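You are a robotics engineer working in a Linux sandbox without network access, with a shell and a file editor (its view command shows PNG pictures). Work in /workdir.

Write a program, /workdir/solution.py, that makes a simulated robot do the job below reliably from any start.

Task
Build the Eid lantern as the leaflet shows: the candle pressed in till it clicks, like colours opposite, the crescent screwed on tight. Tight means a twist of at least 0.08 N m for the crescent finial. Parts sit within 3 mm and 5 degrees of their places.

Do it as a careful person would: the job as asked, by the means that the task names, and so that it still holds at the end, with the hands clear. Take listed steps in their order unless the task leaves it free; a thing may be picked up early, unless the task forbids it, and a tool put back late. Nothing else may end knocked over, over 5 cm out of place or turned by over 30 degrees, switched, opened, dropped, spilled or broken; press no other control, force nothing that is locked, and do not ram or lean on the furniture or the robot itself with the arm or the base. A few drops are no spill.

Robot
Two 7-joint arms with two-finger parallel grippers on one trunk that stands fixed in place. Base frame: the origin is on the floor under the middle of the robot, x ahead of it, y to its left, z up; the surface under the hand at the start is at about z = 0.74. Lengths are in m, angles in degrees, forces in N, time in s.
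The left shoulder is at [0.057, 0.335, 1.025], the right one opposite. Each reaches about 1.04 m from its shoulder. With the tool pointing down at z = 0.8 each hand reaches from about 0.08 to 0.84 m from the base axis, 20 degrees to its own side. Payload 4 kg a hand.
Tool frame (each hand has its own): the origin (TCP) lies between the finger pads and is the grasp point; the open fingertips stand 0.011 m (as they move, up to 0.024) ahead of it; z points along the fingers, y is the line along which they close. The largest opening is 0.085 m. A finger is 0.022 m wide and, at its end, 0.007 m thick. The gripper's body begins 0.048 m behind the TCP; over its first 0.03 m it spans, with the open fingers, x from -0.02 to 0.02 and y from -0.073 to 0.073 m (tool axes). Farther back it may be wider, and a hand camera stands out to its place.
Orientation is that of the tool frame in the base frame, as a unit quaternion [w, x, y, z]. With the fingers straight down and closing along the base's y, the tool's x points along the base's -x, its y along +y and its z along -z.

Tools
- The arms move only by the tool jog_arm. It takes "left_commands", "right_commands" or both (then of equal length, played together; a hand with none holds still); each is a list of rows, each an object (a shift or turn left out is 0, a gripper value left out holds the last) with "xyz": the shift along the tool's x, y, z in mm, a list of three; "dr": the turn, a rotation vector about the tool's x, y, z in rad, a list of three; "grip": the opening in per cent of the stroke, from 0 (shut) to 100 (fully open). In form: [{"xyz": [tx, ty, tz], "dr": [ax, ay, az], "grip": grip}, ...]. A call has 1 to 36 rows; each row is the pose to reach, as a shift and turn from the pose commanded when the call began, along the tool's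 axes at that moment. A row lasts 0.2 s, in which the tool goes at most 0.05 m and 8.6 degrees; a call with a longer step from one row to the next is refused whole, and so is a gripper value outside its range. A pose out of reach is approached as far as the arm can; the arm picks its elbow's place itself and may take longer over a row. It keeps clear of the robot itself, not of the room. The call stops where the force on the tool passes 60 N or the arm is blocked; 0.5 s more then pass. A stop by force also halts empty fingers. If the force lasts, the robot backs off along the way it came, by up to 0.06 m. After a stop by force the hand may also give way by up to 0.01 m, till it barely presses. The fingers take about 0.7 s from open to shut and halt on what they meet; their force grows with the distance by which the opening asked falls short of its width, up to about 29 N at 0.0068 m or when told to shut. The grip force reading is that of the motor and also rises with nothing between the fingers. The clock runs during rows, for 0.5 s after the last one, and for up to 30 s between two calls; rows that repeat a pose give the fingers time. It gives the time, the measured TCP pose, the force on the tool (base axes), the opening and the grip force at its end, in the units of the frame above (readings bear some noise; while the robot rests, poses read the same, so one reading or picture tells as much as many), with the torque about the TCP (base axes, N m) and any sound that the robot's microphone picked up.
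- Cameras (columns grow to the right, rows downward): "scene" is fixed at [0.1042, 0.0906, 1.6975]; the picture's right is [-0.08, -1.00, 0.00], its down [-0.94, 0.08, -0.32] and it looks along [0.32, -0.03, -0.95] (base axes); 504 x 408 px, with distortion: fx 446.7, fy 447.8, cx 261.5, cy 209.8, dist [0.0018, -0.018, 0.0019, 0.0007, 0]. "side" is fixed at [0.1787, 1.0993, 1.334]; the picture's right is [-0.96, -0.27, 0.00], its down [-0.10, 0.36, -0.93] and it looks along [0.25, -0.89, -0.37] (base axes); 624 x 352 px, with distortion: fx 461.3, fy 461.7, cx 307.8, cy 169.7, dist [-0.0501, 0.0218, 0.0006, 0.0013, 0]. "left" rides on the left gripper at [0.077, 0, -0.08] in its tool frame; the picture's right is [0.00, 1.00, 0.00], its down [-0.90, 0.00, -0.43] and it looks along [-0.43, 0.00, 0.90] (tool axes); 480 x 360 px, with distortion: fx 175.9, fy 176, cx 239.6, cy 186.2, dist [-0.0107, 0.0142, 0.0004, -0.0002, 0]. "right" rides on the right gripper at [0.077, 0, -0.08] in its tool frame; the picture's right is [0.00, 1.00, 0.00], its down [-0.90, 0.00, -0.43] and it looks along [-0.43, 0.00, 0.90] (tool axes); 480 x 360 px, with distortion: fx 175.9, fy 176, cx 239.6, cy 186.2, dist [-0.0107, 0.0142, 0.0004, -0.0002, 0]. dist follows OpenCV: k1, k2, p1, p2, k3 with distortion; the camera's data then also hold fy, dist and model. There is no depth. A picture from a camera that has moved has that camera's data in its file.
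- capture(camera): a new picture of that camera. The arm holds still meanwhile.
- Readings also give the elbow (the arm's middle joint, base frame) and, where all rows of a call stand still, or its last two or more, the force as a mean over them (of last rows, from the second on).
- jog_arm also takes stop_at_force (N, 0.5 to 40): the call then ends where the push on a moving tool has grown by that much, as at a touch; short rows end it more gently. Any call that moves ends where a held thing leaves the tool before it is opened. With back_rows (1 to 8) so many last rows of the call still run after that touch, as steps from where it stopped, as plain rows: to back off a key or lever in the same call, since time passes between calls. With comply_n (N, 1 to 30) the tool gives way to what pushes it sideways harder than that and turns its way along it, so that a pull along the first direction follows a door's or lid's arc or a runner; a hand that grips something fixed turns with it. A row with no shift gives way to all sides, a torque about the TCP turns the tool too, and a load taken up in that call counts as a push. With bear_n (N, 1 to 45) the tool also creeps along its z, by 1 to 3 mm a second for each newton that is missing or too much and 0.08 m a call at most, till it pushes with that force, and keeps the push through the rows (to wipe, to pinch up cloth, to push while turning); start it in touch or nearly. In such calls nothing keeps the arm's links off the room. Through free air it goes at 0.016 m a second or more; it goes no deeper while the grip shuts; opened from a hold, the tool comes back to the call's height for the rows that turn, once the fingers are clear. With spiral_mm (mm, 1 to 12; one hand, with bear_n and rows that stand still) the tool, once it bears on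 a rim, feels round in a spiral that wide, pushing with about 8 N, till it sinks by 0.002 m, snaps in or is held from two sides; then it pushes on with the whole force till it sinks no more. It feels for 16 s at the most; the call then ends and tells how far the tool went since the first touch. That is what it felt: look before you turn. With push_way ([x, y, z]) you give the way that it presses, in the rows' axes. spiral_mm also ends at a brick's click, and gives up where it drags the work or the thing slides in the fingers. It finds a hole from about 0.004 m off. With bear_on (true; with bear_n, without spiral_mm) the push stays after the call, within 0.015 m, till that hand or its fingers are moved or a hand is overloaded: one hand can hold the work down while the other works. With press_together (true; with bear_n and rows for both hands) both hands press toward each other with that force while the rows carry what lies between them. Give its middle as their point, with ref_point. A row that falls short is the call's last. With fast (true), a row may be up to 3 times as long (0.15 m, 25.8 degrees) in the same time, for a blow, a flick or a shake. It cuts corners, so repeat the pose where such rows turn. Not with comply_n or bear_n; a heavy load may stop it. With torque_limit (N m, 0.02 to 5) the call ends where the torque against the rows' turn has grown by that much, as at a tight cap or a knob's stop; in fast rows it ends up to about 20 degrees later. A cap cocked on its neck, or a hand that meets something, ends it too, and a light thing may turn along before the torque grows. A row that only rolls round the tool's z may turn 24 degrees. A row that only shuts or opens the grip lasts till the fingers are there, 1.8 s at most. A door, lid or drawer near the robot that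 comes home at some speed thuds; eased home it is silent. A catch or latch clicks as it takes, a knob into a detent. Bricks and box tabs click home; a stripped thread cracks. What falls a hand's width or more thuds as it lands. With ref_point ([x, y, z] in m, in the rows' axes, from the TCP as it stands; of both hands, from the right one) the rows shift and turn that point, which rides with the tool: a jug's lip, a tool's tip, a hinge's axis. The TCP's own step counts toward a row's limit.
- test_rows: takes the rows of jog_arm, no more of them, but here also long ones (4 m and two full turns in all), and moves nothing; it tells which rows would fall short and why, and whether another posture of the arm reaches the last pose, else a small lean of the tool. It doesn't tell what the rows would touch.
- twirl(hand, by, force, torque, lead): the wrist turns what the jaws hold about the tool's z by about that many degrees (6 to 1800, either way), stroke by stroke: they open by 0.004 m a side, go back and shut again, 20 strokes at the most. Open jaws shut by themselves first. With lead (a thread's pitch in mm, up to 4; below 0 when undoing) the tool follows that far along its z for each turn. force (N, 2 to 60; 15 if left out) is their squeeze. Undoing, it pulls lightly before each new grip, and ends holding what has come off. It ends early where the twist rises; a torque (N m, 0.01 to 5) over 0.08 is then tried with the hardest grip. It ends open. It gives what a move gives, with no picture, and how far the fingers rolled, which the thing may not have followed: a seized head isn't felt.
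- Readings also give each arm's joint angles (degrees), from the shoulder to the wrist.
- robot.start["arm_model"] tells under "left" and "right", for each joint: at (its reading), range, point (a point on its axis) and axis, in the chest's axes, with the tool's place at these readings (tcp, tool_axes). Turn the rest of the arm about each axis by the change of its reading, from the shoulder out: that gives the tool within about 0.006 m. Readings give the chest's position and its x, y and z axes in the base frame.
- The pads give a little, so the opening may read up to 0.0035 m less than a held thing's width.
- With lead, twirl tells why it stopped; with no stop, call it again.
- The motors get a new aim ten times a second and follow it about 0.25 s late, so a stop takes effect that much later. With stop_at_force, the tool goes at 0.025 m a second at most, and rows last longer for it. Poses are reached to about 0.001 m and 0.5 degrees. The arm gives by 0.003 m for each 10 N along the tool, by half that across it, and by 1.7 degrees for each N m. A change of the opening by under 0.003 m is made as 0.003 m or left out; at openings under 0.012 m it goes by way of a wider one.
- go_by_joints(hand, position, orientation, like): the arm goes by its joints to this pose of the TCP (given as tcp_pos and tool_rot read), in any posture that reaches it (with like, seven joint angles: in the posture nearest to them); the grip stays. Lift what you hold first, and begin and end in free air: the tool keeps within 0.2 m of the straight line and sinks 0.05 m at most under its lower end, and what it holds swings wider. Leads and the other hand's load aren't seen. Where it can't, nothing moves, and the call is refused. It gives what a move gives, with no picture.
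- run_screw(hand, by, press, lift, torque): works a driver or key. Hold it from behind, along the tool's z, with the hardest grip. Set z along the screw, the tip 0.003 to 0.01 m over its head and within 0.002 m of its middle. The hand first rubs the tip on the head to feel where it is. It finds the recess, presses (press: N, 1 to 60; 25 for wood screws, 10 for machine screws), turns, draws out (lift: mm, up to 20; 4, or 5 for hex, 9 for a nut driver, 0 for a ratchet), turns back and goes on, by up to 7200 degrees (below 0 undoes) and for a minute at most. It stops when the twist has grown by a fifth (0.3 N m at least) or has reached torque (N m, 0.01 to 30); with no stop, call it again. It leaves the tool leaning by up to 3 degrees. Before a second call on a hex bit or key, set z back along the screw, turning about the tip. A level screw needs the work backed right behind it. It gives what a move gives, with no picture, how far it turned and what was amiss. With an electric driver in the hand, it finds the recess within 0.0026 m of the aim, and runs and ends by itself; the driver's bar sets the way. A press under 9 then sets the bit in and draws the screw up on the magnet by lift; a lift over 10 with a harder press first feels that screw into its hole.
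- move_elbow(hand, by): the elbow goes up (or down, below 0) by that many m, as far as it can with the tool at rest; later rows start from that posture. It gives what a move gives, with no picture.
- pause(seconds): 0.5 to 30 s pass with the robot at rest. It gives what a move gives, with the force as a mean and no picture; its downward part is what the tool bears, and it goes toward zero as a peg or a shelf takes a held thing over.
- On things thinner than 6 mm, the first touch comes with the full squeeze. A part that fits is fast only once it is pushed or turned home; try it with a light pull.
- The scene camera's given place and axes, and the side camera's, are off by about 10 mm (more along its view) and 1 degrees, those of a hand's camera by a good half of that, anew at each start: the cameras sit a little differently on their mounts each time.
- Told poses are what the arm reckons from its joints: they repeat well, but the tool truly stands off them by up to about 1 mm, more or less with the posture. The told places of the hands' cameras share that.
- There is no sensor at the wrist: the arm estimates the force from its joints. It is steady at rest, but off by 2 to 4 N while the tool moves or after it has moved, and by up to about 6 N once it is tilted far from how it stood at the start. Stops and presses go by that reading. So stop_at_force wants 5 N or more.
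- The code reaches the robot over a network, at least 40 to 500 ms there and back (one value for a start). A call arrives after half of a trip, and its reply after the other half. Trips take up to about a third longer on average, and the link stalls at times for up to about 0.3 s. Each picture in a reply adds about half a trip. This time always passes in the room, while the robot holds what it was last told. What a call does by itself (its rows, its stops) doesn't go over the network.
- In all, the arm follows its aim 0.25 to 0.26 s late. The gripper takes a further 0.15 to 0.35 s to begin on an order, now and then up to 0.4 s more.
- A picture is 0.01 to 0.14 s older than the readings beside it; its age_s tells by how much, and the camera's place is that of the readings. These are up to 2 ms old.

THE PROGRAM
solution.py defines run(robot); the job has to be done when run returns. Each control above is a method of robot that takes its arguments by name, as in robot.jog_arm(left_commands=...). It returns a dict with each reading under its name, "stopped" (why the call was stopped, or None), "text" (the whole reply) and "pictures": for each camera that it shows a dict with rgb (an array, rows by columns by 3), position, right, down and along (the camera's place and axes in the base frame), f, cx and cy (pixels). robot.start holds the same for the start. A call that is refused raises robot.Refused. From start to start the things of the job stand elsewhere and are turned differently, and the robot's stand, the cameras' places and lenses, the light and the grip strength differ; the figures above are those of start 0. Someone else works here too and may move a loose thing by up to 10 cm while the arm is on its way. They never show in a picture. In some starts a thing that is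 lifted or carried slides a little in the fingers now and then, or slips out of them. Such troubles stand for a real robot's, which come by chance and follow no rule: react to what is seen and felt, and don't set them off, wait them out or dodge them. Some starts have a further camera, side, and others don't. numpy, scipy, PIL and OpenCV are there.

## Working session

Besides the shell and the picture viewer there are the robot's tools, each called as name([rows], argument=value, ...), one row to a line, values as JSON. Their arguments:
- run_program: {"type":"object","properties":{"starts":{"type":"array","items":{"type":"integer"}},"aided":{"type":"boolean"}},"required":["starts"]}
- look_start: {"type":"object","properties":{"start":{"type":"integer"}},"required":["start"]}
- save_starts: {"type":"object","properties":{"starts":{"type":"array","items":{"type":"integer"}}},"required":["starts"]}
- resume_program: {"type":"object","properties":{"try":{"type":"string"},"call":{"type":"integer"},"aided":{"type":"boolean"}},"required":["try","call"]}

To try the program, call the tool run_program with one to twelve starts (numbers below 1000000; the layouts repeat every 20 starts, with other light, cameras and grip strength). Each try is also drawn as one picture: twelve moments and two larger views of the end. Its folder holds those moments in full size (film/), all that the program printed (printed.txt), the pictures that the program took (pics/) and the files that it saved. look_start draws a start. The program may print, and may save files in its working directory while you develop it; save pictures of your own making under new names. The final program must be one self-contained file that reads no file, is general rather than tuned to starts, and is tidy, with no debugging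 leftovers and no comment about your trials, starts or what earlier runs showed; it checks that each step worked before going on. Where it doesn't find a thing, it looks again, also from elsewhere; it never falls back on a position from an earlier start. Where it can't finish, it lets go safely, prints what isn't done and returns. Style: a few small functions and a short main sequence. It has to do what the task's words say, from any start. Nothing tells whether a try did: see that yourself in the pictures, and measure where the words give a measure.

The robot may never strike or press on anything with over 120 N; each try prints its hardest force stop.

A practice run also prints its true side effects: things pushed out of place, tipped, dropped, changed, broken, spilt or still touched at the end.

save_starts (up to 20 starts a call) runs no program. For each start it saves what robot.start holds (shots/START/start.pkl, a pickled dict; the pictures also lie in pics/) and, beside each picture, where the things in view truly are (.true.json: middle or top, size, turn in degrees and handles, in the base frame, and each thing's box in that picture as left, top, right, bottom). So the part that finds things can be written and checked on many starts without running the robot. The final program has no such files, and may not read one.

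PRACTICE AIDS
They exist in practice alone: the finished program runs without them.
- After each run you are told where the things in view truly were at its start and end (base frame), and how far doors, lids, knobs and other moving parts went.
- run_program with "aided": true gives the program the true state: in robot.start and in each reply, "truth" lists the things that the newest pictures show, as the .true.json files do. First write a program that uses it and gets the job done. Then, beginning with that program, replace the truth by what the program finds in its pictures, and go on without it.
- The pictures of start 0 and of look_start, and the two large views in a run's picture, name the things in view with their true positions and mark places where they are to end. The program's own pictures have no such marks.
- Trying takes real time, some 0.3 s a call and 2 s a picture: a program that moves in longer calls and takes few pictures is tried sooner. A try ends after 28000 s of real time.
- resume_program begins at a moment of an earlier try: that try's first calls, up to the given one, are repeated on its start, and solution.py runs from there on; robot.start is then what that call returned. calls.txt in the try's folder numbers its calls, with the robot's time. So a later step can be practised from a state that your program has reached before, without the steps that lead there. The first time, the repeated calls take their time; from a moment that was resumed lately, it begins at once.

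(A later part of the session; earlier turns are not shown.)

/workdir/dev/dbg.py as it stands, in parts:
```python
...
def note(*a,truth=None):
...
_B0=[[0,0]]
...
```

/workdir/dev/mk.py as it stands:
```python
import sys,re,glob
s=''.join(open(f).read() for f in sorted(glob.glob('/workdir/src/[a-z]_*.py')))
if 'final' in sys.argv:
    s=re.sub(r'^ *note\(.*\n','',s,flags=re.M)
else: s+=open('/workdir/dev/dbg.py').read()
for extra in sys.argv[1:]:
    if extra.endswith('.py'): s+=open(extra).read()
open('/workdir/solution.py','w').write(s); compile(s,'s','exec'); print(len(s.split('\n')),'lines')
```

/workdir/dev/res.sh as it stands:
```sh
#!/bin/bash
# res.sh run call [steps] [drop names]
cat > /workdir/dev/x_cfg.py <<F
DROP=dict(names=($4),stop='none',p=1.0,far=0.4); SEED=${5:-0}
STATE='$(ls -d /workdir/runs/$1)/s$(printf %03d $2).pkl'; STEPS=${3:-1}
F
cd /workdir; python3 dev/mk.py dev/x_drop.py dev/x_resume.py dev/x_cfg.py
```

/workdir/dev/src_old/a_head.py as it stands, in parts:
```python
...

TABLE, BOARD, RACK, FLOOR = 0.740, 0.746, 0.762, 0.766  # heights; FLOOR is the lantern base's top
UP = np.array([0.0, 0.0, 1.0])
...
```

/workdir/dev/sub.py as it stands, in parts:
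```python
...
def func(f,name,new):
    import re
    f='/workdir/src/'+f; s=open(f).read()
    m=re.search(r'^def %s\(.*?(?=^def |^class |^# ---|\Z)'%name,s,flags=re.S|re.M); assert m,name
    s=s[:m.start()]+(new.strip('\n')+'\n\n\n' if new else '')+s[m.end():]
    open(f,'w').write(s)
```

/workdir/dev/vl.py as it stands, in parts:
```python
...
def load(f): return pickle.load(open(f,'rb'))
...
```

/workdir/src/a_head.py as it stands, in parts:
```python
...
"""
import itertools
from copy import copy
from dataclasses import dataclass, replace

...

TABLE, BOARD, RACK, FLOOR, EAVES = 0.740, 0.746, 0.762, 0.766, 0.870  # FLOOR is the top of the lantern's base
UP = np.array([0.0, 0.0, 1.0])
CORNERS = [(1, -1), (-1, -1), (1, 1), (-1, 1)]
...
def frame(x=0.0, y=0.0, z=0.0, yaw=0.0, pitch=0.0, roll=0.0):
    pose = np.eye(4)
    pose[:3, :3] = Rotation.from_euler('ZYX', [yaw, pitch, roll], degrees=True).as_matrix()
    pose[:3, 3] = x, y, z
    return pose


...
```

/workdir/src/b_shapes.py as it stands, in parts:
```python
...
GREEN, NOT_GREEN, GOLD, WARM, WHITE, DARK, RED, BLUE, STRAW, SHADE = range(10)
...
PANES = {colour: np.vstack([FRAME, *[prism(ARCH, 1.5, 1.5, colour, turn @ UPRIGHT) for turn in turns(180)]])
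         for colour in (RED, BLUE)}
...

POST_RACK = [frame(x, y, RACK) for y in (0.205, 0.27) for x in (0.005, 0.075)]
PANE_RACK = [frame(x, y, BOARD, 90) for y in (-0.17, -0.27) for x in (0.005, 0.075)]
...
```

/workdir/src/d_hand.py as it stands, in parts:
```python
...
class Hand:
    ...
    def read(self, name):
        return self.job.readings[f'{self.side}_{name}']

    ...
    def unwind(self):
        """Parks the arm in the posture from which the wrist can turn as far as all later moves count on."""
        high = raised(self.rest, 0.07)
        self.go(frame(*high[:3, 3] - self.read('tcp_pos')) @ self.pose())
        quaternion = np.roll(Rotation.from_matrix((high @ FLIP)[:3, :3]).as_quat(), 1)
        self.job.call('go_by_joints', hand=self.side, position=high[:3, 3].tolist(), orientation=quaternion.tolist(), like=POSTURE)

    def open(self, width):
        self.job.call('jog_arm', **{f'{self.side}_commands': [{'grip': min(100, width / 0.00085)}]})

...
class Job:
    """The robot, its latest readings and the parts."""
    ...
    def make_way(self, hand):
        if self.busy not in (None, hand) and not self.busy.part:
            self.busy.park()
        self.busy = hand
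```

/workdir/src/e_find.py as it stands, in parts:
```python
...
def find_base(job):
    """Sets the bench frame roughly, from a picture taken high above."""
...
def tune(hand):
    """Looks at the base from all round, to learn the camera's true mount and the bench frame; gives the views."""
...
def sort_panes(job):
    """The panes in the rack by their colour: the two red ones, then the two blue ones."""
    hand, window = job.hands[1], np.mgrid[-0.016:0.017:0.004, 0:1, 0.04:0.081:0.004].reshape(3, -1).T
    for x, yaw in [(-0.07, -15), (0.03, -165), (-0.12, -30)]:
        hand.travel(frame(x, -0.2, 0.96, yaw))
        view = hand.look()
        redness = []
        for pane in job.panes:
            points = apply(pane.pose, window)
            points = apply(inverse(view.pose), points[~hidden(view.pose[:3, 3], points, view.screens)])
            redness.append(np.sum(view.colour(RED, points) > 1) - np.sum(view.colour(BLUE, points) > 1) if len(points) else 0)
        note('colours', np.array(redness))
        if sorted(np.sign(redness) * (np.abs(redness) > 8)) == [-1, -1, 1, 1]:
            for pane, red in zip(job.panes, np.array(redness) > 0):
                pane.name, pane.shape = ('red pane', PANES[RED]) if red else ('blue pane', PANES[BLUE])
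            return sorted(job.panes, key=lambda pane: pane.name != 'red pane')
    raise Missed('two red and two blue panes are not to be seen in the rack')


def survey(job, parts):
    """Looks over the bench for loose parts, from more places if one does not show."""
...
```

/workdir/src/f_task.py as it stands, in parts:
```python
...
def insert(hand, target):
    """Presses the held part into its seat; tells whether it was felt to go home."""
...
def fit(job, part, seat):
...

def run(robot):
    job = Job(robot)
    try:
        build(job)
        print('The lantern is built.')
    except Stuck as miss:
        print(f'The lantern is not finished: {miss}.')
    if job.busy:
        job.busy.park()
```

```bash
cd /workdir && cat > /tmp/ed2.py <<'EOF'
import sys; sys.path.insert(0,'dev'); from sub import *
sub('a_head.py',("import itertools\n","import itertools\nfrom contextlib import suppress\n"))
sub('b_shapes.py',("POST_RACK = [","""SEATS = [frame(), *[frame(0.041 * i, 0.041 * j) for i, j in CORNERS],  # on the base, in the order of the leaflet
         *[frame(yaw=yaw) @ frame(y=0.041) for yaw in (-90, 90, 0, 180)], frame(z=0.104), frame(z=0.160)]
POST_RACK = ["""))
sub('a_head.py',("TABLE, BOARD, RACK, FLOOR, EAVES = 0.740, 0.746, 0.762, 0.766, 0.870 ","TABLE, BOARD, RACK, FLOOR = 0.740, 0.746, 0.762, 0.766 "))
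sub('e_find.py',
('''    """The panes in the rack by their colour: the two red ones, then the two blue ones."""''','''    """Tells the panes in the rack by their colour, and puts the red ones before the blue ones."""'''),
("""            return sorted(job.panes, key=lambda pane: pane.name != 'red pane')
""","""            job.parts[5:9] = sorted(job.panes, key=lambda pane: pane.name != 'red pane')
            return
"""))
func('f_task.py','build','''
def get_bearings(job):
    """Finds the base, tunes both cameras on it and looks where the parts are."""
    for tries_left in (2, 1, 0):
        try:
            find_base(job)
            for hand in job.hands:
                tune(hand)
            sort_panes(job)
            return survey(job, [job.roof, job.candle, job.finial])
        except Missed:
            if not tries_left:
                raise
''')
func('f_task.py','run','''
def run(robot):
    job, fitted = Job(robot), 0
    try:
        for hand in job.hands:
            hand.unwind()
        get_bearings(job)
        for part, seat in zip(job.parts, SEATS):
            fit(job, part, seat)
            fitted += 1
        print('The lantern is built.')
    except Stuck as miss:
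        print(f'Giving up, as {miss}. Not fitted:', ', '.join(part.name for part in job.parts[fitted:]))
    with suppress(Missed):
        job.make_way(None)
''')
s=open('src/f_task.py').read().rstrip('\n')+'\n'; open('src/f_task.py','w').write(s)
EOF
python3 /tmp/ed2.py && cat > dev/x_resume.py <<'EOF'

# ---- development only: goes on from a saved state
def run(robot):
    job=Job(robot)
    st=_pickle.load(open(STATE,'rb')); job.base=st['base']; job.busy=job.hands[st['busy']]
    for h,(o,m) in zip(job.hands,st['hands']): h.origin,h.mount=o,m
    _B0[0]=(job.hands[0].origin)[:3,3]
    for p,d in zip(job.parts,st['parts']):
        p.__dict__.update(d)
        if 'pane' in p.name:
            c=RED if 'red' in p.name else BLUE; p.shape=PANES[c]
    first=job.parts[st['part']]
    job.parts[5:9]=sorted(job.panes,key=lambda p:p.name!='red pane')
    k=job.parts.index(first)
    try:
        for p,seat in list(zip(job.parts,SEATS))[k:k+STEPS]: fit(job,p,seat)
    except Stuck as miss: note('STUCK',miss); print(miss)
    job.make_way(None)
EOF
bash dev/res.sh 030_start3 386 4
```

```text
1270 lines
```

resume_program(try="030_start3", call=386, aided=true)

```text
start 3: the program ran to its end; ended at 1452 s after 197 calls; force stops 0; side effects: none; picture: runs/031_start3/film.png
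truly, at the start (base frame, m): corner post middle [0.522, 0.327, 0.812], turned -90.0 degrees; corner post middle [0.522, 0.262, 0.812], turned -90.0 degrees; corner post middle [0.592, 0.327, 0.812], turned -90.0 degrees; corner post middle [0.592, 0.262, 0.812], turned -90.0 degrees; red window pane middle [0.522, -0.113, 0.797], turned -90.0 degrees; blue window pane middle [0.522, -0.213, 0.797], turned -90.0 degrees; red window pane middle [0.592, -0.213, 0.797], turned -90.0 degrees; blue window pane middle [0.592, -0.113, 0.797], turned -90.0 degrees; lantern roof middle [0.396, 0.299, 0.778], turned -76.0 degrees; battery candle middle [0.459, -0.21, 0.764], turned 35.0 degrees; crescent finial middle [0.361, 0.136, 0.759], turned -106.0 degrees; lantern jig middle [0.477, 0.057, 0.751], turned -90.0 degrees; lantern base middle [0.517, 0.057, 0.759], turned -90.0 degrees; leaflet middle [0.799, -0.038, 0.873], turned -99.0 degrees
truly, at the end (base frame, m): corner post middle [0.558, 0.098, 0.816], turned -91.0 degrees; corner post middle [0.556, 0.016, 0.816], turned -91.0 degrees; corner post middle [0.476, 0.099, 0.816], turned -91.0 degrees; corner post middle [0.474, 0.016, 0.816], turned -91.0 degrees; red window pane middle [0.557, 0.056, 0.817], turned 89.0 degrees; blue window pane middle [0.515, 0.016, 0.817], turned 179.0 degrees; red window pane middle [0.475, 0.058, 0.817], turned 89.0 degrees; blue window pane middle [0.517, 0.098, 0.817], turned 179.0 degrees; lantern roof middle [0.516, 0.057, 0.903], turned -91.0 degrees; battery candle middle [0.516, 0.057, 0.785], turned 57.0 degrees; crescent finial middle [0.516, 0.057, 0.945], turned -121.0 degrees
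```

```bash
cd /workdir && grep -v " cal \| lower \|base now\|tilted\| hold\|practice\|gripped\|pins\|at grip" runs/031_start3/log.txt | cut -c1-170 | head -90
```

```text
 778 #0 TRY call 0 blue pane 
 782 #2 tumble [-1.5 7.0 5.9] [75.2 -69.7 747.4 91.1 0.2 -20.6] 
 782 #2 inspect blue pane 0.0701 [38.9 -69.8 843.0 91.3 0.6 159.1]  TRUE [41.5 -1.2 817.0] y89.0 t0
 791 #3 survey 0 blue pane 0.0768 [-90.6 243.3 750.8 -6.3 -0.3 48.0] 
 802 #4 survey 1 blue pane 0.155 [91.8 -56.3 763.5 -90.7 0.0 90.0] 
 818 #5 survey 2 blue pane 0.127 [105.2 137.4 743.0 -93.5 -3.2 48.1] 
 818 #5 survey tumble 0.258 [-44.5 -46.8 831.1 120.6 71.9 19.7] 
 838 #6 survey 3 blue pane 0.125 [-147.9 224.5 750.3 14.3 3.0 48.1] 
 853 #7 survey 4 blue pane 0.167 [95.0 -79.8 745.9 -86.0 2.7 48.1] 
 853 #7 survey tumble 0.167 [95.0 -79.8 745.9 -86.0 2.7 48.1] 
 872 #8 survey 5 blue pane 0.211 [63.2 -5.0 747.6 4.9 -0.0 80.0] 
 892 #9 survey 6 blue pane 0.181 [59.2 -11.5 746.4 20.9 1.7 48.0] 
 892 #9 survey tumble 0.258 [57.6 0.9 809.4 8.0 50.8 99.0] 
 916 #10 survey 7 blue pane 0.304 [56.8 -31.3 763.5 -88.8 0.0 90.0] 
 932 #11 survey 8 blue pane 0.11 [-109.8 214.5 750.2 99.8 4.3 48.2] 
 932 #11 survey tumble 0.504 [61.4 -3.5 780.2 -178.3 -70.9 -90.5] 
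 957 #13 tumble [-5.2 -7.7 -14.2 37.6 37.5 37.9] [61.8 -3.5 780.5 -178.5 -70.7 -90.8] 
 957 #13 inspect blue pane 0.379 [61.8 -3.5 780.5 -178.5 -70.7 -90.8]  TRUE [41.5 -1.2 817.0] y89.0 t0
 967 #13 plan blue pane right 15 0.003 [51.3 -87.1 813.3 -78.4 28.4 22.1] [-165.5 -162.3 799.4 172.2 20.7 49.1] 
 978 #13 short [215.4 74.6 129.3 107.6 7.4 -26.5] [-165.9 -162.8 839.8 172.2 20.7 49.1] [-21.2 45.5 -70.5 98.7 48.6 34.5 30.9] 
 978 #13 MISS the right arm stopped short (stopped in row 5 (right hand): the held thing left the tool; the commanded pose is now the measured one) 
 979 #13 TRY call 41 blue pane 
 987 #15 tumble [32.8 16.8 17.9 20.8 56.7 54.9 46.9] [130.7 -67.1 744.0 -79.2 4.9 72.5] 
 987 #15 inspect blue pane 0.567 [35.6 -88.5 773.8 101.1 -5.2 107.0]  TRUE [84.5 -78.2 758.0] y101.0 t105
 997 #17 tumble [27.7 28.9 14.8 28.1 61.2 61.3 49.9] [131.1 -67.8 744.8 -79.2 5.1 74.5] 
 997 #17 inspect blue pane 0.613 [35.1 -88.7 772.1 -79.1 5.1 -105.6]  TRUE [84.5 -78.2 758.0] y101.0 t105
 997 #17 plan blue pane right 3.95 0.072 [99.2 -75.8 765.8 -169.9 9.4 -5.2] [-141.1 -144.6 782.9 -120.0 -20.0 0.0] 
1027 #18 TRY call 63 blue pane 
1031 #20 tumble [67.1 67.1 11.3 12.2 61.1 61.1 53.4] [-131.5 -126.4 748.4 -29.6 -0.6 90.8] 
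1031 #20 inspect blue pane 0.671 [-182.0 -214.9 747.5 150.2 0.0 90.0]  TRUE [-156.5 -171.2 747.0] y150.0 t90
1043 #22 tumble [69.1 69.1 18.4 20.3 63.3 63.3 52.0] [-131.1 -127.1 747.6 -29.9 -0.7 90.4] 
1043 #22 inspect blue pane 0.691 [-182.1 -215.3 747.5 150.0 0.0 90.0]  TRUE [-156.5 -171.2 747.0] y150.0 t90
1043 #22 plan blue pane right 15 0.072 [-172.1 -198.0 760.1 -120.0 0.0 0.0] [-136.1 -93.0 973.2 -90.0 45.0 0.0] 
1060 #23 held out 0.681 [0.6 -1.5 1.0 0.0 0.0 0.3]  TRUE [-135.5 -60.2 984.0] y-180.0 t45
1060 #23 plan blue pane left 15 0.003 [-136.8 -30.0 1015.2 -180.0 0.1 44.9] [-0.0 40.9 860.5 179.9 0.0 0.0] 
1091 #24 TRY call 95 blue pane 
1095 #26 tumble [36.9 37.0 31.2 23.6] [-0.9 40.1 866.7 2.1 -1.9 -179.7] 
1095 #26 inspect blue pane 0.37 [0.6 41.1 765.9 -179.7 0.0 0.0]  TRUE [0.5 41.8 817.0] y-180.0 t0
1095 #26 FITTED blue pane 
1095 #26 TRY call 100 blue pane 
1109 #28 inspect blue pane 0.603 [4.2 -269.6 746.0 90.1 0.0 0.0]  TRUE [4.5 -270.2 797.0] y-90.0 t0
1109 #28 plan blue pane right 15 0.003 [4.2 -269.6 840.5 -89.9 0.0 0.0] [-0.5 -40.9 860.5 179.9 0.0 0.0] 
1133 #29 TRY call 118 blue pane 
1137 #31 inspect blue pane 0.357 [-1.1 -40.5 767.4 -0.2 0.0 0.0]  TRUE [-1.5 -41.2 817.0] y180.0 t0
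1137 #31 FITTED blue pane 
1137 #31 TRY call 123 roof 
1146 #33 inspect roof 0.706 [-121.6 242.0 746.0 13.5 0.0 0.0]  TRUE [-121.5 241.8 778.0] y-77.0 t0
1146 #33 plan roof left 15 0.03 [-121.6 242.0 809.6 133.5 0.0 0.0] [-0.8 0.7 933.6 119.8 0.0 0.0] 
1168 #35 FITTED roof 
1168 #35 TRY call 141 finial 
1174 #37 tumble [65.9 66.0 32.4 34.5 60.5 61.4 27.6] [-176.5 85.2 761.2 -109.2 -22.0 -80.5] 
1174 #37 inspect finial 0.66 [-138.3 74.8 759.0 -107.0 0.0 90.0]  TRUE [-155.5 80.8 759.0] y-106.0 t90
1181 #37 plan finial right 12.5 0.026 [-159.5 81.3 774.5 -17.0 -28.0 0.0] [-142.3 -173.4 768.2 -60.0 62.0 0.0] 
1204 #39 TRY call 159 finial 
1212 #41 tumble [35.1 27.7 61.6 61.6 56.2 56.5 25.4] [-148.9 -161.7 789.9 29.3 1.5 -171.4] 
1212 #41 inspect finial 0.616 [-150.8 -157.9 746.0 39.0 0.0 0.0]  TRUE [-150.5 -158.2 765.0] y-140.0 t0
1212 #41 plan finial right 10.7 0.026 [-150.8 -157.9 772.0 -141.0 0.0 0.0] [-0.8 0.7 958.0 -120.2 0.0 0.0] 
1292 #43 twirl None 720 [0.5 -1.5 955.9 -120.0 0.1 -0.1]  TRUE [0.5 -0.2 949.0] y-115.0 t0
1347 #43 twirl None 720 [-1.0 -0.8 954.5 59.0 0.4 0.1]  TRUE [-0.5 -0.2 947.0] y-111.0 t0
1402 #43 twirl None 720 [-0.6 0.0 953.2 59.5 0.6 0.2]  TRUE [-0.5 -0.2 945.0] y-105.0 t0
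1420 #43 twirl the twist at the wrist rose to the torque asked for 12 [-0.4 1.5 952.2 -140.1 -0.2 -0.1]  TRUE [-0.5 0.8 945.0] y-121.0 t0
1436 #43 twirl the twist at the wrist rose to the torque asked for 2 [0.2 -0.5 952.1 -128.2 0.1 -0.1]  TRUE [-0.5 -0.2 945.0] y-121.0 t0
1442 #43 TRY call 191 finial 
1446 #45 tumble [55.6 55.6 8.4 -2.1] [68.6 -50.5 934.6 86.9 13.2 1.7] 
1446 #45 inspect finial 0.556 [-1.5 -0.2 926.9 58.3 0.0 0.0]  TRUE [-0.5 -0.2 945.0] y-121.0 t0
1446 #45 FITTED finial 
```

```bash
cd /workdir && python3 dev/mk.py && rm -rf src_031 && cp -r src src_031
```

```text
1226 lines
```

run_program(starts=[20,21,22,23,24,25,26,27,28,29], aided=true)

```text
start 20: the program ran to its end; ended at 1631 s after 423 calls; force stops 0; side effects: none; picture: runs/032_start20/film.png
truly, at the start (base frame, m): corner post middle [0.472, 0.277, 0.812], turned -90.0 degrees; corner post middle [0.472, 0.212, 0.812], turned -90.0 degrees; corner post middle [0.542, 0.277, 0.812], turned -90.0 degrees; corner post middle [0.542, 0.212, 0.812], turned -90.0 degrees; red window pane middle [0.472, -0.163, 0.797], turned -90.0 degrees; blue window pane middle [0.472, -0.263, 0.797], turned -90.0 degrees; red window pane middle [0.542, -0.263, 0.797], turned -90.0 degrees; blue window pane middle [0.542, -0.163, 0.797], turned -90.0 degrees; lantern roof middle [0.336, 0.188, 0.778], turned 121.0 degrees; battery candle middle [0.364, 0.05, 0.764], turned 23.0 degrees; crescent finial middle [0.326, -0.139, 0.759], turned 94.0 degrees; lantern base middle [0.467, 0.007, 0.759], turned -90.0 degrees; lantern jig middle [0.427, 0.007, 0.751], turned -90.0 degrees; leaflet middle [0.77, -0.041, 0.873], turned -104.0 degrees
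truly, at the end (base frame, m): corner post middle [0.508, 0.047, 0.816], turned -91.0 degrees; corner post middle [0.507, -0.035, 0.816], turned -91.0 degrees; corner post middle [0.426, 0.049, 0.816], turned -91.0 degrees; corner post middle [0.425, -0.033, 0.816], turned -91.0 degrees; red window pane middle [0.508, 0.007, 0.817], turned -91.0 degrees; blue window pane middle [0.466, -0.034, 0.817], turned 179.0 degrees; red window pane middle [0.426, 0.008, 0.817], turned -91.0 degrees; blue window pane middle [0.467, 0.048, 0.817], turned 179.0 degrees; lantern roof middle [0.466, 0.007, 0.902], turned 89.0 degrees; battery candle middle [0.467, 0.007, 0.785], turned 25.0 degrees; crescent finial middle [0.466, 0.007, 0.945], turned -121.0 degrees
The lantern is built.

start 21: the program ran to its end; ended at 692 s after 297 calls; force stops 0; side effects: none; picture: runs/032_start21/film.png
truly, at the start (base frame, m): corner post middle [0.422, 0.177, 0.812], turned -90.0 degrees; corner post middle [0.422, 0.112, 0.812], turned -90.0 degrees; corner post middle [0.492, 0.177, 0.812], turned -90.0 degrees; corner post middle [0.492, 0.112, 0.812], turned -90.0 degrees; red window pane middle [0.422, -0.263, 0.797], turned -90.0 degrees; blue window pane middle [0.422, -0.363, 0.797], turned -90.0 degrees; red window pane middle [0.492, -0.363, 0.797], turned -90.0 degrees; blue window pane middle [0.492, -0.263, 0.797], turned -90.0 degrees; lantern roof middle [0.281, 0.06, 0.778], turned 86.0 degrees; battery candle middle [0.26, -0.284, 0.764], turned -62.0 degrees; crescent finial middle [0.268, -0.149, 0.759], turned 16.0 degrees; leaflet middle [0.698, -0.105, 0.873], turned -102.0 degrees; lantern base middle [0.417, -0.093, 0.759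], turned -90.0 degrees; lantern jig middle [0.377, -0.093, 0.751], turned -90.0 degrees
truly, at the end (base frame, m): corner post middle [0.458, -0.052, 0.816], turned 179.0 degrees; corner post middle [0.457, -0.135, 0.816], turned -90.0 degrees; corner post middle [0.376, -0.051, 0.816], turned -91.0 degrees; corner post middle [0.375, -0.133, 0.816], turned -89.0 degrees; red window pane middle [0.458, -0.094, 0.817], turned -91.0 degrees; blue window pane middle [0.416, -0.134, 0.817], turned 179.0 degrees; red window pane middle [0.376, -0.092, 0.817], turned -91.0 degrees; blue window pane middle [0.418, -0.052, 0.817], turned 179.0 degrees; lantern roof middle [0.417, -0.093, 0.903], turned 89.0 degrees; battery candle middle [0.417, -0.093, 0.785], turned -69.0 degrees; crescent finial middle [0.417, -0.093, 0.945], turned -61.0 degrees
The lantern is built.

start 22: the program ran to its end; ended at 864 s after 342 calls; force stops 0; side effects: none; picture: runs/032_start22/film.png
truly, at the start (base frame, m): corner post middle [0.472, 0.227, 0.812], turned -90.0 degrees; corner post middle [0.472, 0.162, 0.812], turned -90.0 degrees; corner post middle [0.542, 0.227, 0.812], turned -90.0 degrees; corner post middle [0.542, 0.162, 0.812], turned -90.0 degrees; red window pane middle [0.472, -0.213, 0.797], turned -90.0 degrees; blue window pane middle [0.472, -0.313, 0.797], turned -90.0 degrees; red window pane middle [0.542, -0.313, 0.797], turned -90.0 degrees; blue window pane middle [0.542, -0.213, 0.797], turned -90.0 degrees; lantern roof middle [0.293, 0.202, 0.778], turned -82.0 degrees; battery candle middle [0.306, -0.332, 0.764], turned 70.0 degrees; crescent finial middle [0.339, 0.014, 0.759], turned 19.0 degrees; lantern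 base middle [0.467, -0.043, 0.759], turned -90.0 degrees; lantern jig middle [0.427, -0.043, 0.751], turned -90.0 degrees; leaflet middle [0.766, -0.025, 0.873], turned -105.0 degrees
truly, at the end (base frame, m): corner post middle [0.508, -0.002, 0.816], turned 180.0 degrees; corner post middle [0.507, -0.084, 0.816], turned -91.0 degrees; corner post middle [0.426, -0.001, 0.816], turned -90.0 degrees; corner post middle [0.425, -0.083, 0.816], turned -90.0 degrees; red window pane middle [0.507, -0.044, 0.817], turned -91.0 degrees; blue window pane middle [0.466, -0.084, 0.817], turned 179.0 degrees; red window pane middle [0.425, -0.043, 0.817], turned -90.0 degrees; blue window pane middle [0.467, -0.002, 0.817], turned 180.0 degrees; lantern roof middle [0.466, -0.042, 0.902], turned -91.0 degrees; battery candle middle [0.466, -0.043, 0.785], turned 22.0 degrees; crescent finial middle [0.466, -0.042, 0.945], turned -61.0 degrees
The lantern is built.

start 23: the program ran to its end; ended at 734 s after 309 calls; force stops 0; side effects: none; picture: runs/032_start23/film.png
truly, at the start (base frame, m): corner post middle [0.522, 0.327, 0.812], turned -90.0 degrees; corner post middle [0.522, 0.262, 0.812], turned -90.0 degrees; corner post middle [0.592, 0.327, 0.812], turned -90.0 degrees; corner post middle [0.592, 0.262, 0.812], turned -90.0 degrees; red window pane middle [0.522, -0.113, 0.797], turned -90.0 degrees; blue window pane middle [0.522, -0.213, 0.797], turned -90.0 degrees; red window pane middle [0.592, -0.213, 0.797], turned -90.0 degrees; blue window pane middle [0.592, -0.113, 0.797], turned -90.0 degrees; lantern roof middle [0.396, 0.299, 0.778], turned -77.0 degrees; battery candle middle [0.459, -0.21, 0.764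], turned 35.0 degrees; crescent finial middle [0.361, 0.135, 0.759], turned -106.0 degrees; lantern base middle [0.517, 0.057, 0.759], turned -90.0 degrees; lantern jig middle [0.477, 0.057, 0.751], turned -90.0 degrees; leaflet middle [0.799, -0.038, 0.873], turned -99.0 degrees
truly, at the end (base frame, m): corner post middle [0.558, 0.097, 0.816], turned -90.0 degrees; corner post middle [0.557, 0.015, 0.816], turned -91.0 degrees; corner post middle [0.476, 0.098, 0.816], turned -91.0 degrees; corner post middle [0.475, 0.017, 0.816], turned -90.0 degrees; red window pane middle [0.557, 0.056, 0.817], turned -91.0 degrees; blue window pane middle [0.516, 0.016, 0.817], turned 179.0 degrees; red window pane middle [0.475, 0.058, 0.817], turned -91.0 degrees; blue window pane middle [0.517, 0.098, 0.817], turned 179.0 degrees; lantern roof middle [0.516, 0.057, 0.902], turned -92.0 degrees; battery candle middle [0.516, 0.057, 0.785], turned 37.0 degrees; crescent finial middle [0.516, 0.057, 0.945], turned -121.0 degrees
The lantern is built.

start 24: the program ran to its end; ended at 719 s after 310 calls; force stops 0; side effects: none; picture: runs/032_start24/film.png
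truly, at the start (base frame, m): corner post middle [0.472, 0.327, 0.812], turned -90.0 degrees; corner post middle [0.472, 0.262, 0.812], turned -90.0 degrees; corner post middle [0.542, 0.327, 0.812], turned -90.0 degrees; corner post middle [0.542, 0.262, 0.812], turned -90.0 degrees; red window pane middle [0.472, -0.113, 0.797], turned -90.0 degrees; blue window pane middle [0.472, -0.213, 0.797], turned -90.0 degrees; red window pane middle [0.542, -0.213, 0.797], turned -90.0 degrees; blue window pane middle [0.542, -0.113, 0.797], turned -90.0 degrees; lantern roof middle [0.387, 0.293, 0.778], turned -96.0 degrees; battery candle middle [0.346, -0.24, 0.764], turned -22.0 degrees; crescent finial middle [0.328, -0.161, 0.759], turned 57.0 degrees; lantern base middle [0.467, 0.057, 0.759], turned -90.0 degrees; lantern jig middle [0.427, 0.057, 0.751], turned -90.0 degrees; leaflet middle [0.769, 0.104, 0.873], turned -70.0 degrees
truly, at the end (base frame, m): corner post middle [0.508, 0.098, 0.816], turned -91.0 degrees; corner post middle [0.507, 0.016, 0.816], turned -90.0 degrees; corner post middle [0.426, 0.098, 0.816], turned -90.0 degrees; corner post middle [0.425, 0.016, 0.816], turned -90.0 degrees; red window pane middle [0.508, 0.057, 0.817], turned -90.0 degrees; blue window pane middle [0.467, 0.016, 0.817], turned 180.0 degrees; red window pane middle [0.425, 0.058, 0.817], turned -90.0 degrees; blue window pane middle [0.467, 0.098, 0.817], turned 179.0 degrees; lantern roof middle [0.467, 0.057, 0.902], turned -90.0 degrees; battery candle middle [0.467, 0.057, 0.785], turned -35.0 degrees; crescent finial middle [0.467, 0.057, 0.945], turned -59.0 degrees
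The lantern is built.

start 25: the program ran to its end; ended at 817 s after 304 calls; force stops 0; side effects: none; picture: runs/032_start25/film.png
truly, at the start (base frame, m): corner post middle [0.522, 0.177, 0.812], turned -90.0 degrees; corner post middle [0.522, 0.112, 0.812], turned -90.0 degrees; corner post middle [0.592, 0.177, 0.812], turned -90.0 degrees; corner post middle [0.592, 0.112, 0.812], turned -90.0 degrees; red window pane middle [0.522, -0.263, 0.797], turned -90.0 degrees; blue window pane middle [0.522, -0.363, 0.797], turned -90.0 degrees; red window pane middle [0.592, -0.363, 0.797], turned -90.0 degrees; blue window pane middle [0.592, -0.263, 0.797], turned -90.0 degrees; lantern roof middle [0.39, 0.083, 0.778], turned 89.0 degrees; battery candle middle [0.481, -0.273, 0.764], turned -134.0 degrees; crescent finial middle [0.348, -0.078, 0.759], turned -139.0 degrees; lantern jig middle [0.477, -0.093, 0.751], turned -90.0 degrees; lantern base middle [0.517, -0.093, 0.759], turned -90.0 degrees; leaflet middle [0.805, -0.122, 0.873], turned -85.0 degrees
truly, at the end (base frame, m): corner post middle [0.557, -0.052, 0.816], turned -90.0 degrees; corner post middle [0.556, -0.134, 0.816], turned -91.0 degrees; corner post middle [0.476, -0.051, 0.816], turned -91.0 degrees; corner post middle [0.474, -0.133, 0.816], turned -90.0 degrees; red window pane middle [0.557, -0.093, 0.817], turned -91.0 degrees; blue window pane middle [0.515, -0.134, 0.817], turned 179.0 degrees; red window pane middle [0.475, -0.092, 0.817], turned -91.0 degrees; blue window pane middle [0.516, -0.052, 0.817], turned 180.0 degrees; lantern roof middle [0.516, -0.092, 0.902], turned 90.0 degrees; battery candle middle [0.516, -0.093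, 0.785], turned 100.0 degrees; crescent finial middle [0.516, -0.092, 0.945], turned -122.0 degrees
The lantern is built.

start 26: the program ran to its end; ended at 777 s after 310 calls; force stops 0; side effects: none; picture: runs/032_start26/film.png
truly, at the start (base frame, m): corner post middle [0.472, 0.277, 0.812], turned -90.0 degrees; corner post middle [0.472, 0.212, 0.812], turned -90.0 degrees; corner post middle [0.542, 0.277, 0.812], turned -90.0 degrees; corner post middle [0.542, 0.212, 0.812], turned -90.0 degrees; red window pane middle [0.472, -0.163, 0.797], turned -90.0 degrees; blue window pane middle [0.472, -0.263, 0.797], turned -90.0 degrees; red window pane middle [0.542, -0.263, 0.797], turned -90.0 degrees; blue window pane middle [0.542, -0.163, 0.797], turned -90.0 degrees; lantern roof middle [0.349, 0.177, 0.778], turned 150.0 degrees; battery candle middle [0.307, -0.278, 0.764], turned -137.0 degrees; crescent finial middle [0.408, -0.084, 0.759], turned 19.0 degrees; lantern base middle [0.467, 0.007, 0.759], turned -90.0 degrees; lantern jig middle [0.427, 0.007, 0.751], turned -90.0 degrees; leaflet middle [0.743, -0.071, 0.873], turned -93.0 degrees
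truly, at the end (base frame, m): corner post middle [0.507, 0.048, 0.816], turned -90.0 degrees; corner post middle [0.507, -0.034, 0.816], turned -90.0 degrees; corner post middle [0.425, 0.048, 0.816], turned -90.0 degrees; corner post middle [0.425, -0.034, 0.816], turned -90.0 degrees; red window pane middle [0.507, 0.007, 0.817], turned -90.0 degrees; blue window pane middle [0.466, -0.034, 0.817], turned -180.0 degrees; red window pane middle [0.425, 0.008, 0.817], turned -90.0 degrees; blue window pane middle [0.466, 0.048, 0.817], turned -180.0 degrees; lantern roof middle [0.466, 0.007, 0.902], turned -180.0 degrees; battery candle middle [0.466, 0.007, 0.785], turned -135.0 degrees; crescent finial middle [0.466, 0.007, 0.945], turned -120.0 degrees
The lantern is built.

start 27: the program ran to its end; ended at 760 s after 323 calls; force stops 0; side effects: none; picture: runs/032_start27/film.png
truly, at the start (base frame, m): corner post middle [0.572, 0.227, 0.812], turned -90.0 degrees; corner post middle [0.572, 0.162, 0.812], turned -90.0 degrees; corner post middle [0.642, 0.227, 0.812], turned -90.0 degrees; corner post middle [0.642, 0.162, 0.812], turned -90.0 degrees; red window pane middle [0.572, -0.213, 0.797], turned -90.0 degrees; blue window pane middle [0.572, -0.313, 0.797], turned -90.0 degrees; red window pane middle [0.642, -0.313, 0.797], turned -90.0 degrees; blue window pane middle [0.642, -0.213, 0.797], turned -90.0 degrees; lantern roof middle [0.398, 0.086, 0.778], turned -96.0 degrees; battery candle middle [0.401, -0.255, 0.764], turned -68.0 degrees; crescent finial middle [0.498, -0.281, 0.759], turned 30.0 degrees; lantern base middle [0.567, -0.043, 0.759], turned -90.0 degrees; lantern jig middle [0.527, -0.043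, 0.751], turned -90.0 degrees
truly, at the end (base frame, m): corner post middle [0.608, -0.002, 0.816], turned -91.0 degrees; corner post middle [0.607, -0.084, 0.816], turned -90.0 degrees; corner post middle [0.526, -0.001, 0.816], turned -91.0 degrees; corner post middle [0.525, -0.083, 0.816], turned -90.0 degrees; red window pane middle [0.608, -0.044, 0.817], turned -91.0 degrees; blue window pane middle [0.566, -0.084, 0.817], turned 180.0 degrees; red window pane middle [0.525, -0.042, 0.817], turned -91.0 degrees; blue window pane middle [0.567, -0.002, 0.817], turned 179.0 degrees; lantern roof middle [0.567, -0.043, 0.902], turned -90.0 degrees; battery candle middle [0.567, -0.043, 0.785], turned -74.0 degrees; crescent finial middle [0.567, -0.043, 0.945], turned 60.0 degrees
The lantern is built.

start 28: the program ran to its end; ended at 868 s after 340 calls; force stops 0; side effects: none; picture: runs/032_start28/film.png
truly, at the start (base frame, m): corner post middle [0.422, 0.327, 0.812], turned -90.0 degrees; corner post middle [0.422, 0.262, 0.812], turned -90.0 degrees; corner post middle [0.492, 0.327, 0.812], turned -90.0 degrees; corner post middle [0.492, 0.262, 0.812], turned -90.0 degrees; red window pane middle [0.422, -0.113, 0.797], turned -90.0 degrees; blue window pane middle [0.422, -0.213, 0.797], turned -90.0 degrees; red window pane middle [0.492, -0.213, 0.797], turned -90.0 degrees; blue window pane middle [0.492, -0.113, 0.797], turned -90.0 degrees; lantern roof middle [0.288, 0.191, 0.778], turned 175.0 degrees; battery candle middle [0.274, -0.024, 0.764], turned 0.0 degrees; crescent finial middle [0.329, -0.233, 0.759], turned 34.0 degrees; leaflet middle [0.718, 0.02, 0.873], turned -79.0 degrees; lantern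 base middle [0.417, 0.057, 0.759], turned -90.0 degrees; lantern jig middle [0.377, 0.057, 0.751], turned -90.0 degrees
truly, at the end (base frame, m): corner post middle [0.458, 0.098, 0.816], turned 179.0 degrees; corner post middle [0.457, 0.016, 0.816], turned -91.0 degrees; corner post middle [0.376, 0.099, 0.816], turned -91.0 degrees; corner post middle [0.375, 0.017, 0.816], turned -91.0 degrees; red window pane middle [0.458, 0.056, 0.817], turned -91.0 degrees; blue window pane middle [0.416, 0.016, 0.817], turned 179.0 degrees; red window pane middle [0.375, 0.058, 0.817], turned -91.0 degrees; blue window pane middle [0.417, 0.098, 0.817], turned 179.0 degrees; lantern roof middle [0.416, 0.057, 0.902], turned 180.0 degrees; battery candle middle [0.416, 0.057, 0.785], turned 42.0 degrees; crescent finial middle [0.416, 0.057, 0.945], turned 118.0 degrees
The lantern is built.

start 29: the program ran to its end; ended at 787 s after 330 calls; force stops 0; side effects: none; picture: runs/032_start29/film.png
truly, at the start (base frame, m): corner post middle [0.522, 0.277, 0.812], turned -90.0 degrees; corner post middle [0.522, 0.212, 0.812], turned -90.0 degrees; corner post middle [0.592, 0.277, 0.812], turned -90.0 degrees; corner post middle [0.592, 0.212, 0.812], turned -90.0 degrees; red window pane middle [0.522, -0.163, 0.797], turned -90.0 degrees; blue window pane middle [0.522, -0.263, 0.797], turned -90.0 degrees; red window pane middle [0.592, -0.263, 0.797], turned -90.0 degrees; blue window pane middle [0.592, -0.163, 0.797], turned -90.0 degrees; lantern roof middle [0.365, 0.233, 0.778], turned 140.0 degrees; battery candle middle [0.456, -0.139, 0.764], turned -152.0 degrees; crescent finial middle [0.302, -0.181, 0.753], turned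 -37.0 degrees; lantern base middle [0.517, 0.007, 0.759], turned -90.0 degrees; lantern jig middle [0.477, 0.007, 0.751], turned -90.0 degrees; leaflet middle [0.81, -0.086, 0.873], turned -98.0 degrees
truly, at the end (base frame, m): corner post middle [0.558, 0.047, 0.816], turned -90.0 degrees; corner post middle [0.557, -0.035, 0.816], turned -91.0 degrees; corner post middle [0.476, 0.048, 0.816], turned -90.0 degrees; corner post middle [0.475, -0.034, 0.816], turned -91.0 degrees; red window pane middle [0.558, 0.006, 0.817], turned -91.0 degrees; blue window pane middle [0.515, -0.034, 0.817], turned 179.0 degrees; red window pane middle [0.475, 0.007, 0.817], turned -91.0 degrees; blue window pane middle [0.517, 0.048, 0.817], turned 179.0 degrees; lantern roof middle [0.516, 0.007, 0.902], turned 179.0 degrees; battery candle middle [0.517, 0.007, 0.785], turned -130.0 degrees; crescent finial middle [0.516, 0.007, 0.945], turned -59.0 degrees
The lantern is built.
```

```bash
cd /workdir; for d in runs/032_*; do echo == $d; grep "MISS\|RIM\|PUSH AGAIN\|shove\|survey tumble" $d/log.txt | cut -c1-170; done; grep "twirl" runs/032_start20/log.txt | cut -c1-170
```

```text
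== runs/032_start20
 247 #37 MISS the left arm stopped short (stopped in row 9 (left hand): the held thing left the tool; the commanded pose is now the measured one) 
 329 #42 survey tumble 0.416 [229.4 52.9 818.8 111.0 -7.4 120.1] 
 390 #44 survey tumble 0.496 [41.4 -379.9 754.0 -158.0 0.0 90.0] 
 612 #54 survey tumble 0.352 [245.7 61.4 806.3 105.1 19.8 125.4] 
 774 #61 survey tumble 0.4 [258.1 59.4 799.6 31.7 -52.5 155.9] 
 828 #63 survey tumble 0.352 [25.2 143.3 754.0 -176.4 23.0 -74.7] 
 899 #65 survey tumble 0.401 [20.7 142.5 754.0 -7.0 0.0 90.0] 
 972 #67 survey tumble 0.403 [22.7 142.1 755.7 179.3 6.3 -77.5] 
1068 #73 RIM 
1072 #73 RIM 
1076 #73 RIM 
1079 #73 RIM 
1083 #73 RIM 
1086 #73 RIM 
1090 #73 RIM 
1094 #73 RIM 
1097 #73 RIM 
1100 #73 RIM 
1104 #73 RIM 
1108 #73 RIM 
1226 #87 PUSH AGAIN 
1229 #88 PUSH AGAIN 
1232 #89 PUSH AGAIN 
== runs/032_start21
== runs/032_start22
 114 #22 MISS the candle has moved 
== runs/032_start23
 414 #61 MISS the roof has moved 
== runs/032_start24
 292 #48 PUSH AGAIN 
 294 #49 PUSH AGAIN 
 296 #50 PUSH AGAIN 
== runs/032_start25
 150 #22 RIM 
 417 #53 PUSH AGAIN 
 420 #54 PUSH AGAIN 
 423 #55 PUSH AGAIN 
== runs/032_start26
 435 #61 MISS the roof has moved 
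== runs/032_start27
 415 #60 MISS the right arm stopped short (stopped in row 5 (right hand): the held thing left the tool; the commanded pose is now the measured one) 
 484 #67 MISS the right arm stopped short (stopped in row 14 (right hand): the held thing left the tool; the commanded pose is now the measured one) 
 515 #72 MISS the finial has moved 
== runs/032_start28
 123 #22 MISS the candle has moved 
 572 #74 shove right [0.5 -0.9 0.0] 0.04 [-169.5 192.4 771.3 -60.0 0.0 0.0] 
 591 #74 shoved [-0.5 -0.0 0.7 -0.1 0.2 0.0] [-0.8 0.1 1.5] 
== runs/032_start29
 408 #62 MISS the roof has moved 
1462 #108 twirl None 720 [-2.0 -0.1 957.7 60.0 -0.4 -0.2]  TRUE [-1.0 0.0 949.0] y-114.0 t0
1519 #108 twirl None 720 [-1.9 -2.2 955.9 59.8 -0.3 0.2]  TRUE [-1.0 0.0 947.0] y-109.0 t0
1575 #108 twirl None 720 [-2.1 -0.7 953.2 59.1 0.6 0.5]  TRUE [-1.0 0.0 945.0] y-103.0 t0
1594 #108 twirl the twist at the wrist rose to the torque asked for 12 [-1.0 -0.4 951.5 -142.6 0.2 0.2]  TRUE [-1.0 0.0 945.0] y-121.0 t0
1613 #108 twirl the twist at the wrist rose to the torque asked for 9 [-1.3 -0.2 952.2 -137.6 0.1 0.0]  TRUE [-1.0 0.0 945.0] y-121.0 t0
```

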